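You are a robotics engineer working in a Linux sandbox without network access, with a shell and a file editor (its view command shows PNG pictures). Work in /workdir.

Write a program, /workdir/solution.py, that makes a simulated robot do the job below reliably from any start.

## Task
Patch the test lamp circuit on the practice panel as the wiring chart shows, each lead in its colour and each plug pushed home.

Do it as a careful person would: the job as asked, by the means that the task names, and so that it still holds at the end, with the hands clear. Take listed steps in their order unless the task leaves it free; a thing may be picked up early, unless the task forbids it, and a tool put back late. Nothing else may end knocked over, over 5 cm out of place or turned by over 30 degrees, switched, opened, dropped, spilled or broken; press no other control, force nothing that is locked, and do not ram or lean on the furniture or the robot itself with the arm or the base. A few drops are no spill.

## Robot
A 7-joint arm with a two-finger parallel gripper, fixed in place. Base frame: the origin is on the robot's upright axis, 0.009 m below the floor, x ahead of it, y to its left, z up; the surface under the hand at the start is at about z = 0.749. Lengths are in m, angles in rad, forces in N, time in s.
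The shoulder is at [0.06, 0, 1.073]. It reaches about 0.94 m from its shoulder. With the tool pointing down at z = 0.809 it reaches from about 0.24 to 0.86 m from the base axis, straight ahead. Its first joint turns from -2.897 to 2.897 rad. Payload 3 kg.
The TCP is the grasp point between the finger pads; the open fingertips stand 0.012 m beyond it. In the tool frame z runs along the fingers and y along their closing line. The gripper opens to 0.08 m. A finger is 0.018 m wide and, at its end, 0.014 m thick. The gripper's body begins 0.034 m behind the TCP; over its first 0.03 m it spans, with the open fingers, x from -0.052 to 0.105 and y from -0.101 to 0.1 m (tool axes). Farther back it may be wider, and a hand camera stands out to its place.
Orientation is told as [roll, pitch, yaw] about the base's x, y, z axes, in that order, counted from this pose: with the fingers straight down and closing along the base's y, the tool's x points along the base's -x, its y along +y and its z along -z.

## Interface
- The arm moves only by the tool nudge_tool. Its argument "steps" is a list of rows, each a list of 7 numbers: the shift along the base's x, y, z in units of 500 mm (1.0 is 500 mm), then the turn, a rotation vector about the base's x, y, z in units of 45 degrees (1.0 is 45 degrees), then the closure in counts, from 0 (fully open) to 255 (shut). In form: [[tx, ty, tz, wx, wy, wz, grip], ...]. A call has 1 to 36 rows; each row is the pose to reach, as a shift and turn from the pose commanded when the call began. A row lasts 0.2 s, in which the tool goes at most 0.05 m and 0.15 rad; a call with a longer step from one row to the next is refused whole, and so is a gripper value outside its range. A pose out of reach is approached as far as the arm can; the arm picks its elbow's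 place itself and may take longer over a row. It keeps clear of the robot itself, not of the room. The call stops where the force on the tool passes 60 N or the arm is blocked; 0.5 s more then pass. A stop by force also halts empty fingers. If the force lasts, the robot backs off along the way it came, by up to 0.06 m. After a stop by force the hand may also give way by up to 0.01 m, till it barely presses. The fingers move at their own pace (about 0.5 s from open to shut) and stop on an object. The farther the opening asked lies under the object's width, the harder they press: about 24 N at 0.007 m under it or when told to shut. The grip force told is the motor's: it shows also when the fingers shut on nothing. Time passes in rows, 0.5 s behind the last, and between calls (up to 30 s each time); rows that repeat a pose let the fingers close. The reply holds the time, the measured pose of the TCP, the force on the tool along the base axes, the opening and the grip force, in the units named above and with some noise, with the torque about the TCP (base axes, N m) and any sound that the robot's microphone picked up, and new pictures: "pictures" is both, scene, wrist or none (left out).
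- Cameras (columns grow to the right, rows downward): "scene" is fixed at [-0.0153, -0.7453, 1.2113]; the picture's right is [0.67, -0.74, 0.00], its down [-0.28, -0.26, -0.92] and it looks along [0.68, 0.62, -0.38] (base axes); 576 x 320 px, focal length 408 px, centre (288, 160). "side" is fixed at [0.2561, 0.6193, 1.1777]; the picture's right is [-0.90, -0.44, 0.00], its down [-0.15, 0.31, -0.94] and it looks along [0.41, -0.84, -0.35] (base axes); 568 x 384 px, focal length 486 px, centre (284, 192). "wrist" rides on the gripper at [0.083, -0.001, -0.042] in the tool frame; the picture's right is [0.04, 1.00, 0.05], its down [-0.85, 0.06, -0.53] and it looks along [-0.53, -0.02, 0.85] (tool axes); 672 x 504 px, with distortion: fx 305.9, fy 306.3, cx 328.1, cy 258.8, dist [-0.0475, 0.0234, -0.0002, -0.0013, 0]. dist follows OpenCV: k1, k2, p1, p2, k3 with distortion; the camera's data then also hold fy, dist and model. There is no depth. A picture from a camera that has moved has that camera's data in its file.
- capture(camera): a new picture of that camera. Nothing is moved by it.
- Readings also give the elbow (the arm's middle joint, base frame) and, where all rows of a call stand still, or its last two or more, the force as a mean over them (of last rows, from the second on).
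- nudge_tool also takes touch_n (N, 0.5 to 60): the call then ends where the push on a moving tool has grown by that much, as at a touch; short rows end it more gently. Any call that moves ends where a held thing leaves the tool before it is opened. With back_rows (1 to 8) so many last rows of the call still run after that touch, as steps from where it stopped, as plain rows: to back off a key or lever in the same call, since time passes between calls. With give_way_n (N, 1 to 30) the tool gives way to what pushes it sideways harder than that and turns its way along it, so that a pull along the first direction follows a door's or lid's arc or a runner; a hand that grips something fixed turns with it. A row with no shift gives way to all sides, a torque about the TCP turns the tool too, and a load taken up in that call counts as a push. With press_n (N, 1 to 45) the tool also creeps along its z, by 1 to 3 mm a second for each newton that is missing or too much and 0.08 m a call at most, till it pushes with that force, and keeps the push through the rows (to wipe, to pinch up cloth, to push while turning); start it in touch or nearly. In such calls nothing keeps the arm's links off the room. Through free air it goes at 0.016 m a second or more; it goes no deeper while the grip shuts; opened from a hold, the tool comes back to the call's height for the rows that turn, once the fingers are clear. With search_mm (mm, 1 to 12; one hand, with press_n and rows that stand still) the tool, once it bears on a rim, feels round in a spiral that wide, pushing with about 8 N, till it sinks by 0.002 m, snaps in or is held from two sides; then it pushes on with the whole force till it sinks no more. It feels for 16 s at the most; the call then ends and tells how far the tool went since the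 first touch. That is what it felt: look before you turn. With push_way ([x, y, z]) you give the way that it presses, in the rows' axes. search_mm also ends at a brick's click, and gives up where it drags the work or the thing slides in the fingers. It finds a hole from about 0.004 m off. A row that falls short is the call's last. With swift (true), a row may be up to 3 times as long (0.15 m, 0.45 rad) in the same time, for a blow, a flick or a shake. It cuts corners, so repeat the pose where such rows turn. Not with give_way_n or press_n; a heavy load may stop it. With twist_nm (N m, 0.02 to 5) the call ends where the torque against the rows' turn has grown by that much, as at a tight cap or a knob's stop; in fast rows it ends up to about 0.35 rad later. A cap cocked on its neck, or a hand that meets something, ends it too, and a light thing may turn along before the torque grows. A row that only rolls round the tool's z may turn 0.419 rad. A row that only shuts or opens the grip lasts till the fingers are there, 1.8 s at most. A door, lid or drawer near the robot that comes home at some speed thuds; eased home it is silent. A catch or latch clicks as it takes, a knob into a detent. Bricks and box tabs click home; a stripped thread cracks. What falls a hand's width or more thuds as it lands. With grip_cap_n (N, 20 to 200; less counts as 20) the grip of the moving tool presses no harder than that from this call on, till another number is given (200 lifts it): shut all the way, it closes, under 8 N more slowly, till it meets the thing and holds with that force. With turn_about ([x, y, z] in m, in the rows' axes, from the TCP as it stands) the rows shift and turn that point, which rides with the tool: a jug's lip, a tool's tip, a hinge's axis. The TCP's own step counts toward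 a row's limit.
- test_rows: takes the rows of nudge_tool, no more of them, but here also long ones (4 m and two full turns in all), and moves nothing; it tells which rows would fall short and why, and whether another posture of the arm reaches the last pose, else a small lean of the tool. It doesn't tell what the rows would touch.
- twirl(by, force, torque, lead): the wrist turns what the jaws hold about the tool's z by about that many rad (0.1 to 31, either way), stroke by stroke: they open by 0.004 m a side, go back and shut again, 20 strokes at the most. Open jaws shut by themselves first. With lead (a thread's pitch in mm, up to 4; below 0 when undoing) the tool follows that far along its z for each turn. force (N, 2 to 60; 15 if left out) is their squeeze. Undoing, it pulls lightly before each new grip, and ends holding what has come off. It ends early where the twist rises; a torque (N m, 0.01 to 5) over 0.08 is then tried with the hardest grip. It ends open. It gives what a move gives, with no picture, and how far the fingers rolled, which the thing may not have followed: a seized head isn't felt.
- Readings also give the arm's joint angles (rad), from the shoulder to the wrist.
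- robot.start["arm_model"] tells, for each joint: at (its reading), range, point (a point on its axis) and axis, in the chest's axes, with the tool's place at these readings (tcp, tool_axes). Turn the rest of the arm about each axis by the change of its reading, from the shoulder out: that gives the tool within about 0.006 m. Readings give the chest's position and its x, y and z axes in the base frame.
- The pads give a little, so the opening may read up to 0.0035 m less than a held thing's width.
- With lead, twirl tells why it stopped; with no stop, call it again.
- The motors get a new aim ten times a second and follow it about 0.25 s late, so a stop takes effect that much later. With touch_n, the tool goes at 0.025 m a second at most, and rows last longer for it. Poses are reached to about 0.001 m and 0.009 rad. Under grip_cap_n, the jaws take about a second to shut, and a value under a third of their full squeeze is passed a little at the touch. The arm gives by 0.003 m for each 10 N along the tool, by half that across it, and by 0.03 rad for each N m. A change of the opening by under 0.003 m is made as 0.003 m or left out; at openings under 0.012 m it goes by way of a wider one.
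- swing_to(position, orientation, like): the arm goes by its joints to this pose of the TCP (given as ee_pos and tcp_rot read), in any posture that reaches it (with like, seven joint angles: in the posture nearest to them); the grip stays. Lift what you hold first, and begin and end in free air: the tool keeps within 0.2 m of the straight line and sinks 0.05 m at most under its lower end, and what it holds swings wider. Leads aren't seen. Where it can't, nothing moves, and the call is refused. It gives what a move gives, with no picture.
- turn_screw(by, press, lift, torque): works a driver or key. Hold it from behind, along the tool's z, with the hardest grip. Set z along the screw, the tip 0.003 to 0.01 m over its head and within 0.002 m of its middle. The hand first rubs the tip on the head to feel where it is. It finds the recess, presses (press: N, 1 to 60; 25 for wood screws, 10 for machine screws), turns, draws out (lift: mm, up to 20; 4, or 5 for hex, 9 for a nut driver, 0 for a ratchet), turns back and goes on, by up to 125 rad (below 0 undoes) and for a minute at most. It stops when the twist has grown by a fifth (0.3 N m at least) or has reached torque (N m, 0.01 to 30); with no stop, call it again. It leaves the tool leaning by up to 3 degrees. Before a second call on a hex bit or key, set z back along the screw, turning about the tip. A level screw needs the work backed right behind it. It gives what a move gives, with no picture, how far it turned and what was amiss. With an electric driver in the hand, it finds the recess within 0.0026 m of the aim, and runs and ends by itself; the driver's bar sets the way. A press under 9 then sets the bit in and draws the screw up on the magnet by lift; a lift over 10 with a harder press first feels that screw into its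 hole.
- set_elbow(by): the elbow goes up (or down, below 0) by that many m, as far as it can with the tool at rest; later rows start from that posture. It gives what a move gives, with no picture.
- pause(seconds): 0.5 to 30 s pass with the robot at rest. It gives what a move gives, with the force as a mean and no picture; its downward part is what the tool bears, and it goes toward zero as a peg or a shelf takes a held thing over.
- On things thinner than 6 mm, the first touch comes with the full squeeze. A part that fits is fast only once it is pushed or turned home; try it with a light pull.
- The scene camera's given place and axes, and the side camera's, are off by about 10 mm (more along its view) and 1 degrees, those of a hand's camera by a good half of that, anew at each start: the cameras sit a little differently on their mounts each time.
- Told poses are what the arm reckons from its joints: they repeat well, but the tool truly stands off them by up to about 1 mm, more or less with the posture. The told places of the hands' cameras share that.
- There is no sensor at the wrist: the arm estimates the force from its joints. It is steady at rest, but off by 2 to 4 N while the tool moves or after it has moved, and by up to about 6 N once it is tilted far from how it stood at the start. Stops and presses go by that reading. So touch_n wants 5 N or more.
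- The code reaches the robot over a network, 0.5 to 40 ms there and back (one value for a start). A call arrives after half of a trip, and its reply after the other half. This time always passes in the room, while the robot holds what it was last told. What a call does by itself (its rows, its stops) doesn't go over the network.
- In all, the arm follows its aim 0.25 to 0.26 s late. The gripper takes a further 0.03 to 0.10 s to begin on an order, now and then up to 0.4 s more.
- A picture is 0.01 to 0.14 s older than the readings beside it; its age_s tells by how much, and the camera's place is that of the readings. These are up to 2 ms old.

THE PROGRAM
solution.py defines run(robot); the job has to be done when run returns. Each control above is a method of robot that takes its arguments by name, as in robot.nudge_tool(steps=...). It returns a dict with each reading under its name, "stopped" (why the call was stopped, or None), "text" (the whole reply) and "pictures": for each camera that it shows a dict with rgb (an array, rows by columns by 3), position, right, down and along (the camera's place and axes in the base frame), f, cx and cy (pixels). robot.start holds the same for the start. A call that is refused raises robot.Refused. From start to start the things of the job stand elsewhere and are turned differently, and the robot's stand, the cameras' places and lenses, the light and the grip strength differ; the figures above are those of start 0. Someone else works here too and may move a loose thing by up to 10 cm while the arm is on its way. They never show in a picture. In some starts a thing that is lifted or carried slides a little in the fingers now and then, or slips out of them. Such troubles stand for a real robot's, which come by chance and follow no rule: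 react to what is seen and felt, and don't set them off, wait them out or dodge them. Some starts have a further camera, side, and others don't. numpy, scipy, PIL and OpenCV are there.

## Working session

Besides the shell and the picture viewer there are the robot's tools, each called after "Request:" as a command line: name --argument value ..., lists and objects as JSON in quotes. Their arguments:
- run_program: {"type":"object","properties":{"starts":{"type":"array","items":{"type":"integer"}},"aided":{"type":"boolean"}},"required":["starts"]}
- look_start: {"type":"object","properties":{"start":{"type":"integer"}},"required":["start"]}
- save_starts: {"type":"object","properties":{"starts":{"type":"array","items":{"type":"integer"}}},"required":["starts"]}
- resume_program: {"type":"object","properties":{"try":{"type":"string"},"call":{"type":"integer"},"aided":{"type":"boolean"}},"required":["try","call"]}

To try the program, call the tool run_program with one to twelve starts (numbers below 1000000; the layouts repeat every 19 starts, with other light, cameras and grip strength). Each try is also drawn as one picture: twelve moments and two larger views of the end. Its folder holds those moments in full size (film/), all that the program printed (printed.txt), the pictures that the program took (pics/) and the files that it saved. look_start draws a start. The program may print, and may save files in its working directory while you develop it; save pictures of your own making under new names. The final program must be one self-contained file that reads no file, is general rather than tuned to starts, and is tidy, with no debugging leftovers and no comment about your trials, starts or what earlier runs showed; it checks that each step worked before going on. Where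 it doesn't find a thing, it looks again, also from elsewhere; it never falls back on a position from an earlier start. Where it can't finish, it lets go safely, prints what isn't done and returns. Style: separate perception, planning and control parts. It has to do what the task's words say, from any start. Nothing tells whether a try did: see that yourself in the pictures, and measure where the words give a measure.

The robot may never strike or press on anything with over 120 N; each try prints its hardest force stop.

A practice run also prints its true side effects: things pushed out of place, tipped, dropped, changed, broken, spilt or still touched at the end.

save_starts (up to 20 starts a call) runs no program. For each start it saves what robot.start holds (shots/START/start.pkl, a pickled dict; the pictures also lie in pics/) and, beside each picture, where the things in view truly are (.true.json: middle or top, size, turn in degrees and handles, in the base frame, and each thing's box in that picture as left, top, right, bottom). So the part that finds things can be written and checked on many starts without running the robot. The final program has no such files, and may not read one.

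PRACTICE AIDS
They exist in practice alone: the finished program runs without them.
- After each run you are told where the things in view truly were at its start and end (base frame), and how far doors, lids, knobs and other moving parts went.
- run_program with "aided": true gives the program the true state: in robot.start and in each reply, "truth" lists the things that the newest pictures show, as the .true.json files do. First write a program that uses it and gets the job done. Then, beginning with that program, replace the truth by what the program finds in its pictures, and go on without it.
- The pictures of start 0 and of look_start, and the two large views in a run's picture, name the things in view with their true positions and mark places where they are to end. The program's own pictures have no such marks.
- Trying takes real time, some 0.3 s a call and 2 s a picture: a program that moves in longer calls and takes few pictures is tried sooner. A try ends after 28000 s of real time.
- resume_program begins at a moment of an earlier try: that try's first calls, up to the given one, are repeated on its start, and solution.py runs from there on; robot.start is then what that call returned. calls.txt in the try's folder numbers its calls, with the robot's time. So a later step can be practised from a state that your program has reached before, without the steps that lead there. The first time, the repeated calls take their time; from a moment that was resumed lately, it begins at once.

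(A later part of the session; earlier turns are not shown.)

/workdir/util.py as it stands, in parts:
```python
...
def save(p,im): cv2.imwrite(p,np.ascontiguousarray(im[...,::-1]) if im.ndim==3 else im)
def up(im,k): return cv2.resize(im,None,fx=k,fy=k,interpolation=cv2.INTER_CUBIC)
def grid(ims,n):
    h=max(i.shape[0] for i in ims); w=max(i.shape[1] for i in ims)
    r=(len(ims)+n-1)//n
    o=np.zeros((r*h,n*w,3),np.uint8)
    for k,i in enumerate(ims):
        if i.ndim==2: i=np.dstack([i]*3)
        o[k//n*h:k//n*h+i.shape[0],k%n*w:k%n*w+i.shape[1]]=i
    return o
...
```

Request:
run_program --starts '[300,301,302,303,304,305,306,307,308,309,310,311]'

```text
start 300: the program ran to its end; ended at 446 s after 245 calls; force stops 0; side effects: none; picture: runs/019_start300/film.png
truly, at the start (base frame, m): red patch lead middle [0.588, 0.267, 0.773]; red patch plug middle [0.499, 0.245, 0.789], turned -86.0 degrees; red patch plug middle [0.495, 0.285, 0.789], turned -86.0 degrees; red patch lead middle [0.64, -0.248, 0.773]; red patch plug middle [0.548, -0.244, 0.789], turned -82.0 degrees; red patch plug middle [0.552, -0.284, 0.789], turned -83.0 degrees; yellow patch lead middle [0.594, 0.202, 0.773]; yellow patch plug middle [0.507, 0.166, 0.789], turned -82.0 degrees; yellow patch plug middle [0.503, 0.206, 0.789], turned -82.0 degrees; yellow patch lead middle [0.657, -0.413, 0.773]; yellow patch plug middle [0.564, -0.402, 0.789], turned -84.0 degrees; yellow patch plug middle [0.568, -0.442, 0.789], turned -84.0 degrees; blue patch lead middle [0.647, -0.325, 0.773]; blue patch plug middle [0.556, -0.323, 0.789], turned -83.0 degrees; blue patch plug middle [0.56, -0.363, 0.789], turned -82.0 degrees; black patch lead middle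 [0.579, 0.36, 0.773]
truly, at the end (base frame, m): red patch lead middle [0.727, 0.045, 0.832]; red patch plug middle [0.659, -0.002, 0.812], turned -124.0 degrees; red patch plug middle [0.653, 0.059, 0.812], turned -91.0 degrees; red patch lead middle [0.757, -0.071, 0.812]; red patch plug middle [0.664, -0.049, 0.812], turned -81.0 degrees; red patch plug middle [0.67, -0.11, 0.812], turned -51.0 degrees; yellow patch lead middle [0.655, -0.086, 0.819]; yellow patch plug middle [0.574, -0.12, 0.812], turned -117.0 degrees; yellow patch plug middle [0.568, -0.059, 0.812], turned -81.0 degrees; yellow patch lead middle [0.683, -0.184, 0.804]; yellow patch plug middle [0.675, -0.158, 0.812], turned -30.0 degrees; yellow patch plug middle [0.579, -0.167, 0.812], turned -83.0 degrees; blue patch lead middle [0.632, 0.047, 0.822]; blue patch plug middle [0.556, 0.049, 0.812], turned -14.0 degrees; blue patch plug middle [0.563, -0.012, 0.812], turned -57.0 degrees; black patch lead middle [0.65, 0.134, 0.805]
All leads are patched and home.

start 301: the program ran to its end; ended at 466 s after 256 calls; force stops 0; side effects: none; picture: runs/019_start301/film.png
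truly, at the start (base frame, m): red patch lead middle [0.649, 0.127, 0.764]; red patch plug middle [0.555, 0.114, 0.78], turned -97.0 degrees; red patch plug middle [0.561, 0.153, 0.78], turned -97.0 degrees; red patch lead middle [0.567, -0.416, 0.764]; red patch plug middle [0.48, -0.376, 0.78], turned -100.0 degrees; red patch plug middle [0.474, -0.416, 0.78], turned -101.0 degrees; yellow patch lead middle [0.634, 0.034, 0.764]; yellow patch plug middle [0.543, 0.035, 0.78], turned -101.0 degrees; yellow patch plug middle [0.549, 0.074, 0.78], turned -100.0 degrees; yellow patch lead middle [0.543, -0.575, 0.764]; yellow patch plug middle [0.456, -0.534, 0.78], turned -100.0 degrees; yellow patch plug middle [0.45, -0.574, 0.78], turned -101.0 degrees; blue patch lead middle [0.554, -0.495, 0.764]; blue patch plug middle [0.469, -0.455, 0.78], turned -100.0 degrees; blue patch plug middle [0.462, -0.495, 0.78], turned -101.0 degrees; black patch lead middle [0.66, 0.199, 0.764]
truly, at the end (base frame, m): red patch lead middle [0.724, -0.136, 0.825]; red patch plug middle [0.65, -0.168, 0.803], turned -143.0 degrees; red patch plug middle [0.66, -0.106, 0.803], turned -97.0 degrees; red patch lead middle [0.726, -0.265, 0.802]; red patch plug middle [0.643, -0.215, 0.803], turned -99.0 degrees; red patch plug middle [0.634, -0.276, 0.803], turned -66.0 degrees; yellow patch lead middle [0.62, -0.259, 0.809]; yellow patch plug middle [0.537, -0.262, 0.803], turned -146.0 degrees; yellow patch plug middle [0.546, -0.2, 0.803], turned -104.0 degrees; yellow patch lead middle [0.626, -0.352, 0.793]; yellow patch plug middle [0.627, -0.324, 0.803], turned -50.0 degrees; yellow patch plug middle [0.53, -0.309, 0.803], turned -99.0 degrees; blue patch lead middle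 [0.643, -0.128, 0.803]; blue patch plug middle [0.563, -0.092, 0.803], turned -65.0 degrees; blue patch plug middle [0.554, -0.153, 0.803], turned -71.0 degrees; black patch lead middle [0.676, -0.034, 0.796]
All leads are patched and home.

start 302: the program ran to its end; ended at 447 s after 244 calls; force stops 0; side effects: none; picture: runs/019_start302/film.png
truly, at the start (base frame, m): red patch lead middle [0.685, 0.069, 0.757]; red patch plug middle [0.595, 0.08, 0.772], turned -104.0 degrees; red patch plug middle [0.603, 0.117, 0.772], turned -105.0 degrees; red patch lead middle [0.586, -0.398, 0.758]; red patch plug middle [0.499, -0.37, 0.772], turned -99.0 degrees; red patch plug middle [0.491, -0.407, 0.772], turned -100.0 degrees; yellow patch lead middle [0.67, 0.0, 0.758]; yellow patch plug middle [0.58, 0.008, 0.772], turned -104.0 degrees; yellow patch plug middle [0.588, 0.044, 0.772], turned -104.0 degrees; yellow patch lead middle [0.554, -0.545, 0.758]; yellow patch plug middle [0.468, -0.516, 0.772], turned -99.0 degrees; yellow patch plug middle [0.46, -0.552, 0.772], turned -101.0 degrees; blue patch lead middle [0.57, -0.473, 0.758]; blue patch plug middle [0.483, -0.443, 0.772], turned -100.0 degrees; blue patch plug middle [0.476, -0.48, 0.772], turned -100.0 degrees; black patch lead middle [0.705, 0.159, 0.758]
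truly, at the end (base frame, m): red patch lead middle [0.746, -0.161, 0.815]; red patch plug middle [0.668, -0.186, 0.794], turned -140.0 degrees; red patch plug middle [0.68, -0.129, 0.794], turned -112.0 degrees; red patch lead middle [0.742, -0.274, 0.793]; red patch plug middle [0.659, -0.229, 0.794], turned -98.0 degrees; red patch plug middle [0.647, -0.286, 0.794], turned -73.0 degrees; yellow patch lead middle [0.646, -0.262, 0.798]; yellow patch plug middle [0.558, -0.267, 0.794], turned -128.0 degrees; yellow patch plug middle [0.57, -0.21, 0.794], turned -107.0 degrees; yellow patch lead middle [0.64, -0.36, 0.787]; yellow patch plug middle [0.637, -0.329, 0.794], turned -53.0 degrees; yellow patch plug middle [0.548, -0.31, 0.794], turned -99.0 degrees; blue patch lead middle [0.67, -0.15, 0.795]; blue patch plug middle [0.591, -0.11, 0.794], turned -73.0 degrees; blue patch plug middle [0.579, -0.167, 0.794], turned -73.0 degrees; black patch lead middle [0.705, -0.061, 0.787]
All leads are patched and home.

start 303: the program ran to its end; ended at 480 s after 264 calls; force stops 0; side effects: none; picture: runs/019_start303/film.png
truly, at the start (base frame, m): red patch lead middle [0.702, 0.101, 0.769]; red patch plug middle [0.611, 0.11, 0.785], turned -105.0 degrees; red patch plug middle [0.619, 0.148, 0.785], turned -104.0 degrees; red patch lead middle [0.592, -0.396, 0.769]; red patch plug middle [0.507, -0.358, 0.785], turned -102.0 degrees; red patch plug middle [0.499, -0.396, 0.785], turned -103.0 degrees; yellow patch lead middle [0.685, 0.027, 0.769]; yellow patch plug middle [0.594, 0.035, 0.785], turned -105.0 degrees; yellow patch plug middle [0.603, 0.072, 0.785], turned -104.0 degrees; yellow patch lead middle [0.56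, -0.54, 0.769]; yellow patch plug middle [0.474, -0.509, 0.785], turned -100.0 degrees; yellow patch plug middle [0.466, -0.547, 0.785], turned -101.0 degrees; blue patch lead middle [0.577, -0.465, 0.769]; blue patch plug middle [0.491, -0.433, 0.785], turned -101.0 degrees; blue patch plug middle [0.482, -0.471, 0.785], turned -101.0 degrees; black patch lead middle [0.721, 0.185, 0.769]
truly, at the end (base frame, m): red patch lead middle [0.77, -0.153, 0.796]; red patch plug middle [0.685, -0.168, 0.807], turned -138.0 degrees; red patch plug middle [0.698, -0.109, 0.807], turned -107.0 degrees; red patch lead middle [0.749, -0.278, 0.797]; red patch plug middle [0.675, -0.213, 0.807], turned -103.0 degrees; red patch plug middle [0.662, -0.271, 0.807], turned -77.0 degrees; yellow patch lead middle [0.655, -0.25, 0.812]; yellow patch plug middle [0.57, -0.251, 0.807], turned -126.0 degrees; yellow patch plug middle [0.583, -0.192, 0.807], turned -106.0 degrees; yellow patch lead middle [0.647, -0.347, 0.796]; yellow patch plug middle [0.652, -0.317, 0.807], turned -65.0 degrees; yellow patch plug middle [0.56, -0.296, 0.807], turned -100.0 degrees; blue patch lead middle [0.683, -0.131, 0.807]; blue patch plug middle [0.606, -0.089, 0.807], turned -79.0 degrees; blue patch plug middle [0.593, -0.147, 0.807], turned -79.0 degrees; black patch lead middle [0.714, -0.03, 0.794]
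All leads are patched and home.

start 304: the program ran to its end; ended at 470 s after 257 calls; force stops 0; side effects: none; picture: runs/019_start304/film.png
truly, at the start (base frame, m): red patch lead middle [0.685, 0.121, 0.776]; red patch plug middle [0.594, 0.123, 0.791], turned -100.0 degrees; red patch plug middle [0.6, 0.162, 0.791], turned -101.0 degrees; red patch lead middle [0.606, -0.398, 0.776]; red patch plug middle [0.52, -0.358, 0.791], turned -100.0 degrees; red patch plug middle [0.514, -0.396, 0.791], turned -101.0 degrees; yellow patch lead middle [0.674, 0.044, 0.776]; yellow patch plug middle [0.582, 0.046, 0.791], turned -101.0 degrees; yellow patch plug middle [0.588, 0.085, 0.791], turned -101.0 degrees; yellow patch lead middle [0.584, -0.539, 0.776]; yellow patch plug middle [0.496, -0.513, 0.791], turned -97.0 degrees; yellow patch plug middle [0.49, -0.552, 0.791], turned -97.0 degrees; blue patch lead middle [0.595, -0.468, 0.776]; blue patch plug middle [0.508, -0.435, 0.791], turned -99.0 degrees; blue patch plug middle [0.502, -0.474, 0.791], turned -99.0 degrees; black patch lead middle [0.7, 0.214, 0.776]
truly, at the end (base frame, m): red patch lead middle [0.766, -0.123, 0.816]; red patch plug middle [0.687, -0.153, 0.814], turned -140.0 degrees; red patch plug middle [0.697, -0.093, 0.814], turned -106.0 degrees; red patch lead middle [0.758, -0.261, 0.807]; red patch plug middle [0.68, -0.2, 0.814], turned -101.0 degrees; red patch plug middle [0.671, -0.26, 0.814], turned -69.0 degrees; yellow patch lead middle [0.662, -0.237, 0.818]; yellow patch plug middle [0.576, -0.245, 0.814], turned -124.0 degrees; yellow patch plug middle [0.585, -0.185, 0.814], turned -102.0 degrees; yellow patch lead middle [0.662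, -0.331, 0.803]; yellow patch plug middle [0.664, -0.306, 0.814], turned -34.0 degrees; yellow patch plug middle [0.569, -0.292, 0.814], turned -96.0 degrees; blue patch lead middle [0.681, -0.115, 0.813]; blue patch plug middle [0.601, -0.078, 0.814], turned -69.0 degrees; blue patch plug middle [0.592, -0.138, 0.814], turned -74.0 degrees; black patch lead middle [0.709, -0.017, 0.802]
All leads are patched and home.

start 305: the program ran to its end; ended at 451 s after 249 calls; force stops 1, the hardest at 60 N; side effects: none; picture: runs/019_start305/film.png
truly, at the start (base frame, m): red patch lead middle [0.601, 0.383, 0.757]; red patch plug middle [0.52, 0.336, 0.772], turned -75.0 degrees; red patch plug middle [0.51, 0.373, 0.772], turned -74.0 degrees; red patch lead middle [0.726, -0.122, 0.757]; red patch plug middle [0.632, -0.119, 0.772], turned -77.0 degrees; red patch plug middle [0.641, -0.155, 0.772], turned -78.0 degrees; yellow patch lead middle [0.618, 0.313, 0.757]; yellow patch plug middle [0.538, 0.263, 0.772], turned -74.0 degrees; yellow patch plug middle [0.529, 0.3, 0.772], turned -74.0 degrees; yellow patch lead middle [0.759, -0.255, 0.757]; yellow patch plug middle [0.668, -0.266, 0.772], turned -74.0 degrees; yellow patch plug middle [0.677, -0.302, 0.772], turned -75.0 degrees; blue patch lead middle [0.744, -0.195, 0.757]; blue patch plug middle [0.65, -0.192, 0.772], turned -78.0 degrees; blue patch plug middle [0.659, -0.229, 0.772], turned -78.0 degrees; black patch lead middle [0.587, 0.442, 0.757]
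truly, at the end (base frame, m): red patch lead middle [0.772, 0.182, 0.8]; red patch plug middle [0.704, 0.125, 0.793], turned -115.0 degrees; red patch plug middle [0.691, 0.182, 0.793], turned -76.0 degrees; red patch lead middle [0.811, 0.066, 0.789]; red patch plug middle [0.715, 0.081, 0.793], turned -79.0 degrees; red patch plug middle [0.729, 0.024, 0.793], turned -47.0 degrees; yellow patch lead middle [0.716, 0.048, 0.795]; yellow patch plug middle [0.639, 0.002, 0.793], turned -101.0 degrees; yellow patch plug middle [0.625, 0.059, 0.793], turned -72.0 degrees; yellow patch lead middle [0.753, -0.044, 0.785]; yellow patch plug middle [0.739, -0.02, 0.793], turned -32.0 degrees; yellow patch plug middle [0.649, -0.042, 0.793], turned -73.0 degrees; blue patch lead middle [0.688, 0.158, 0.794]; blue patch plug middle [0.601, 0.16, 0.793], turned -46.0 degrees; blue patch plug middle [0.614, 0.103, 0.793], turned -48.0 degrees; black patch lead middle [0.682, 0.254, 0.785]
All leads are patched and home.

start 306: the program ran to its end; ended at 473 s after 257 calls; force stops 0; side effects: none; picture: runs/019_start306/film.png
truly, at the start (base frame, m): red patch lead middle [0.666, 0.244, 0.766]; red patch plug middle [0.575, 0.217, 0.782], turned -88.0 degrees; red patch plug middle [0.575, 0.256, 0.782], turned -88.0 degrees; red patch lead middle [0.669, -0.294, 0.766]; red patch plug middle [0.578, -0.267, 0.782], turned -91.0 degrees; red patch plug middle [0.578, -0.306, 0.782], turned -92.0 degrees; yellow patch lead middle [0.666, 0.152, 0.766]; yellow patch plug middle [0.575, 0.139, 0.782], turned -92.0 degrees; yellow patch plug middle [0.575, 0.178, 0.782], turned -91.0 degrees; yellow patch lead middle [0.67, -0.442, 0.766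]; yellow patch plug middle [0.579, -0.423, 0.782], turned -90.0 degrees; yellow patch plug middle [0.579, -0.462, 0.782], turned -90.0 degrees; blue patch lead middle [0.669, -0.356, 0.766]; blue patch plug middle [0.578, -0.345, 0.782], turned -88.0 degrees; blue patch plug middle [0.579, -0.384, 0.782], turned -88.0 degrees; black patch lead middle [0.666, 0.322, 0.766]
truly, at the end (base frame, m): red patch lead middle [0.786, 0.002, 0.812]; red patch plug middle [0.71, -0.04, 0.804], turned -130.0 degrees; red patch plug middle [0.709, 0.021, 0.804], turned -87.0 degrees; red patch lead middle [0.8, -0.127, 0.8]; red patch plug middle [0.71, -0.087, 0.804], turned -91.0 degrees; red patch plug middle [0.711, -0.147, 0.804], turned -60.0 degrees; yellow patch lead middle [0.699, -0.128, 0.809]; yellow patch plug middle [0.615, -0.148, 0.804], turned -116.0 degrees; yellow patch plug middle [0.615, -0.088, 0.804], turned -94.0 degrees; yellow patch lead middle [0.717, -0.222, 0.794]; yellow patch plug middle [0.711, -0.194, 0.804], turned -45.0 degrees; yellow patch plug middle [0.615, -0.195, 0.804], turned -97.0 degrees; blue patch lead middle [0.698, -0.005, 0.804]; blue patch plug middle [0.614, 0.02, 0.804], turned -60.0 degrees; blue patch plug middle [0.614, -0.041, 0.804], turned -59.0 degrees; black patch lead middle [0.708, 0.1, 0.792]
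All leads are patched and home.

start 307: the program ran to its end; ended at 441 s after 239 calls; force stops 0; side effects: none; picture: runs/019_start307/film.png
truly, at the start (base frame, m): red patch lead middle [0.455, 0.546, 0.763]; red patch plug middle [0.384, 0.489, 0.778], turned -61.0 degrees; red patch plug middle [0.364, 0.522, 0.778], turned -60.0 degrees; red patch lead middle [0.722, 0.11, 0.763]; red patch plug middle [0.631, 0.085, 0.778], turned -60.0 degrees; red patch plug middle [0.65, 0.052, 0.778], turned -61.0 degrees; yellow patch lead middle [0.487, 0.494, 0.763]; yellow patch plug middle [0.424, 0.424, 0.778], turned -57.0 degrees; yellow patch plug middle [0.403, 0.457, 0.778], turned -57.0 degrees; yellow patch lead middle [0.794, -0.008, 0.763]; yellow patch plug middle [0.71, -0.046, 0.778], turned -56.0 degrees; yellow patch plug middle [0.73, -0.078, 0.778], turned -57.0 degrees; blue patch lead middle [0.761, 0.045, 0.763]; blue patch plug middle [0.67, 0.02, 0.778], turned -60.0 degrees; blue patch plug middle [0.69, -0.013, 0.778], turned -61.0 degrees; black patch lead middle [0.415, 0.612, 0.763]
truly, at the end (base frame, m): red patch lead middle [0.675, 0.414, 0.807]; red patch plug middle [0.626, 0.342, 0.8], turned -97.0 degrees; red patch plug middle [0.595, 0.392, 0.8], turned -66.0 degrees; red patch lead middle [0.746, 0.318, 0.796]; red patch plug middle [0.65, 0.303, 0.8], turned -61.0 degrees; red patch plug middle [0.68, 0.252, 0.8], turned -30.0 degrees; yellow patch lead middle [0.66, 0.27, 0.802]; yellow patch plug middle [0.601, 0.203, 0.8], turned -84.0 degrees; yellow patch plug middle [0.57, 0.254, 0.8], turned -56.0 degrees; yellow patch lead middle [0.724, 0.194, 0.791]; yellow patch plug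 middle [0.704, 0.213, 0.8], turned -19.0 degrees; yellow patch plug middle [0.624, 0.164, 0.8], turned -53.0 degrees; blue patch lead middle [0.6, 0.368, 0.801]; blue patch plug middle [0.515, 0.344, 0.8], turned -28.0 degrees; blue patch plug middle [0.546, 0.293, 0.8], turned -33.0 degrees; black patch lead middle [0.564, 0.457, 0.792]
All leads are patched and home.

start 308: the program ran to its end; ended at 452 s after 244 calls; force stops 0; side effects: none; picture: runs/019_start308/film.png
truly, at the start (base frame, m): red patch lead middle [0.688, 0.18, 0.763]; red patch plug middle [0.596, 0.18, 0.779], turned -100.0 degrees; red patch plug middle [0.601, 0.219, 0.779], turned -100.0 degrees; red patch lead middle [0.618, -0.336, 0.763]; red patch plug middle [0.53, -0.304, 0.779], turned -98.0 degrees; red patch plug middle [0.525, -0.343, 0.779], turned -98.0 degrees; yellow patch lead middle [0.677, 0.101, 0.763]; yellow patch plug middle [0.585, 0.101, 0.779], turned -100.0 degrees; yellow patch plug middle [0.591, 0.141, 0.779], turned -99.0 degrees; yellow patch lead middle [0.597, -0.492, 0.763]; yellow patch plug middle [0.509, -0.46, 0.779], turned -98.0 degrees; yellow patch plug middle [0.503, -0.499, 0.779], turned -98.0 degrees; blue patch lead middle [0.607, -0.414, 0.763]; blue patch plug middle [0.519, -0.382, 0.779], turned -98.0 degrees; blue patch plug middle [0.514, -0.421, 0.779], turned -98.0 degrees; black patch lead middle [0.7, 0.271, 0.763]
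truly, at the end (base frame, m): red patch lead middle [0.772, -0.07, 0.82]; red patch plug middle [0.694, -0.096, 0.802], turned -141.0 degrees; red patch plug middle [0.703, -0.036, 0.801], turned -105.0 degrees; red patch lead middle [0.774, -0.186, 0.802]; red patch plug middle [0.688, -0.143, 0.801], turned -96.0 degrees; red patch plug middle [0.68, -0.204, 0.802], turned -67.0 degrees; yellow patch lead middle [0.672, -0.18, 0.806]; yellow patch plug middle [0.584, -0.191, 0.802], turned -126.0 degrees; yellow patch plug middle [0.592, -0.13, 0.802], turned -104.0 degrees; yellow patch lead middle [0.675, -0.279, 0.794]; yellow patch plug middle [0.673, -0.25, 0.802], turned -41.0 degrees; yellow patch plug middle [0.578, -0.237, 0.802], turned -97.0 degrees; blue patch lead middle [0.688, -0.057, 0.802]; blue patch plug middle [0.607, -0.023, 0.802], turned -65.0 degrees; blue patch plug middle [0.599, -0.083, 0.802], turned -70.0 degrees; black patch lead middle [0.718, 0.037, 0.795]
All leads are patched and home.

start 309: the program ran to its end; ended at 447 s after 245 calls; force stops 0; side effects: none; picture: runs/019_start309/film.png
truly, at the start (base frame, m): red patch lead middle [0.562, 0.414, 0.772]; red patch plug middle [0.481, 0.367, 0.787], turned -74.0 degrees; red patch plug middle [0.471, 0.403, 0.787], turned -74.0 degrees; red patch lead middle [0.686, -0.083, 0.772]; red patch plug middle [0.592, -0.08, 0.787], turned -78.0 degrees; red patch plug middle [0.6, -0.116, 0.787], turned -78.0 degrees; yellow patch lead middle [0.579, 0.343, 0.772]; yellow patch plug middle [0.499, 0.295, 0.787], turned -75.0 degrees; yellow patch plug middle [0.489, 0.331, 0.787], turned -73.0 degrees; yellow patch lead middle [0.718,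 -0.213, 0.772]; yellow patch plug middle [0.627, -0.224, 0.787], turned -73.0 degrees; yellow patch plug middle [0.637, -0.26, 0.787], turned -74.0 degrees; blue patch lead middle [0.7, -0.141, 0.772]; blue patch plug middle [0.609, -0.152, 0.787], turned -74.0 degrees; blue patch plug middle [0.619, -0.188, 0.787], turned -74.0 degrees; black patch lead middle [0.548, 0.472, 0.772]
truly, at the end (base frame, m): red patch lead middle [0.728, 0.217, 0.818]; red patch plug middle [0.663, 0.16, 0.808], turned -114.0 degrees; red patch plug middle [0.649, 0.216, 0.808], turned -75.0 degrees; red patch lead middle [0.77, 0.103, 0.804]; red patch plug middle [0.674, 0.117, 0.808], turned -78.0 degrees; red patch plug middle [0.688, 0.061, 0.808], turned -48.0 degrees; yellow patch lead middle [0.676, 0.084, 0.81]; yellow patch plug middle [0.599, 0.039, 0.808], turned -101.0 degrees; yellow patch plug middle [0.585, 0.095, 0.808], turned -72.0 degrees; yellow patch lead middle [0.713, -0.006, 0.799]; yellow patch plug middle [0.698, 0.017, 0.808], turned -32.0 degrees; yellow patch plug middle [0.61, -0.005, 0.808], turned -73.0 degrees; blue patch lead middle [0.648, 0.192, 0.809]; blue patch plug middle [0.561, 0.194, 0.808], turned -48.0 degrees; blue patch plug middle [0.575, 0.138, 0.808], turned -46.0 degrees; black patch lead middle [0.641, 0.286, 0.801]
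All leads are patched and home.

start 310: the program ran to its end; ended at 461 s after 253 calls; force stops 0; side effects: none; picture: runs/019_start310/film.png
truly, at the start (base frame, m): red patch lead middle [0.646, 0.188, 0.773]; red patch plug middle [0.555, 0.182, 0.788], turned -95.0 degrees; red patch plug middle [0.558, 0.22, 0.788], turned -95.0 degrees; red patch lead middle [0.617, -0.316, 0.773]; red patch plug middle [0.528, -0.285, 0.788], turned -95.0 degrees; red patch plug middle [0.525, -0.323, 0.788], turned -96.0 degrees; yellow patch lead middle [0.642, 0.113, 0.773]; yellow patch plug middle [0.551, 0.107, 0.788], turned -95.0 degrees; yellow patch plug middle [0.553, 0.144, 0.788], turned -95.0 degrees; yellow patch lead middle [0.609, -0.453, 0.773]; yellow patch plug middle [0.518, -0.436, 0.788], turned -91.0 degrees; yellow patch plug middle [0.516, -0.473, 0.788], turned -92.0 degrees; blue patch lead middle [0.613, -0.377, 0.773]; blue patch plug middle [0.523, -0.36, 0.788], turned -91.0 degrees; blue patch plug middle [0.521, -0.398, 0.788], turned -92.0 degrees; black patch lead middle [0.652, 0.271, 0.773]
truly, at the end (base frame, m): red patch lead middle [0.749, -0.048, 0.821]; red patch plug middle [0.668, -0.074, 0.81], turned -136.0 degrees; red patch plug middle [0.672, -0.016, 0.809], turned -103.0 degrees; red patch lead middle [0.754, -0.156, 0.81]; red patch plug middle [0.665, -0.119, 0.809], turned -95.0 degrees; red patch plug middle [0.662, -0.178, 0.809], turned -65.0 degrees; yellow patch lead middle [0.656, -0.158, 0.815]; yellow patch plug middle [0.57, -0.172, 0.809], turned -118.0 degrees; yellow patch plug middle [0.573, -0.114, 0.809], turned -103.0 degrees; yellow patch lead middle [0.667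, -0.25, 0.802]; yellow patch plug middle [0.659, -0.223, 0.81], turned -35.0 degrees; yellow patch plug middle [0.567, -0.217, 0.809], turned -90.0 degrees; blue patch lead middle [0.663, -0.034, 0.811]; blue patch plug middle [0.579, -0.01, 0.809], turned -64.0 degrees; blue patch plug middle [0.576, -0.069, 0.809], turned -67.0 degrees; black patch lead middle [0.684, 0.056, 0.804]
All leads are patched and home.

start 311: the program ran to its end; ended at 456 s after 251 calls; force stops 0; side effects: none; picture: runs/019_start311/film.png
truly, at the start (base frame, m): red patch lead middle [0.604, 0.214, 0.763]; red patch plug middle [0.515, 0.19, 0.779], turned -85.0 degrees; red patch plug middle [0.511, 0.229, 0.779], turned -84.0 degrees; red patch lead middle [0.666, -0.298, 0.763]; red patch plug middle [0.573, -0.296, 0.779], turned -81.0 degrees; red patch plug middle [0.578, -0.335, 0.779], turned -82.0 degrees; yellow patch lead middle [0.613, 0.135, 0.763]; yellow patch plug middle [0.524, 0.112, 0.779], turned -85.0 degrees; yellow patch plug middle [0.52, 0.151, 0.779], turned -85.0 degrees; yellow patch lead middle [0.684, -0.453, 0.763]; yellow patch plug middle [0.592, -0.452, 0.779], turned -82.0 degrees; yellow patch plug middle [0.597, -0.492, 0.779], turned -81.0 degrees; blue patch lead middle [0.676, -0.39, 0.763]; blue patch plug middle [0.583, -0.374, 0.779], turned -85.0 degrees; blue patch plug middle [0.587, -0.413, 0.779], turned -85.0 degrees; black patch lead middle [0.595, 0.292, 0.763]
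truly, at the end (base frame, m): red patch lead middle [0.726, -0.001, 0.834]; red patch plug middle [0.68, -0.053, 0.802], turned -125.0 degrees; red patch plug middle [0.673, 0.008, 0.802], turned -89.0 degrees; red patch lead middle [0.779, -0.13, 0.798]; red patch plug middle [0.686, -0.1, 0.802], turned -81.0 degrees; red patch plug middle [0.693, -0.16, 0.802], turned -52.0 degrees; yellow patch lead middle [0.68, -0.136, 0.804]; yellow patch plug middle [0.597, -0.172, 0.802], turned -109.0 degrees; yellow patch plug middle [0.59, -0.111, 0.802], turned -87.0 degrees; yellow patch lead middle [0.706, -0.233, 0.791]; yellow patch plug middle [0.699, -0.207, 0.802], turned -44.0 degrees; yellow patch plug middle [0.603, -0.219, 0.802], turned -80.0 degrees; blue patch lead middle [0.664, -0.018, 0.802]; blue patch plug middle [0.577, -0.003, 0.802], turned -53.0 degrees; blue patch plug middle [0.584, -0.064, 0.802], turned -56.0 degrees; black patch lead middle [0.669, 0.08, 0.794]
All leads are patched and home.
```

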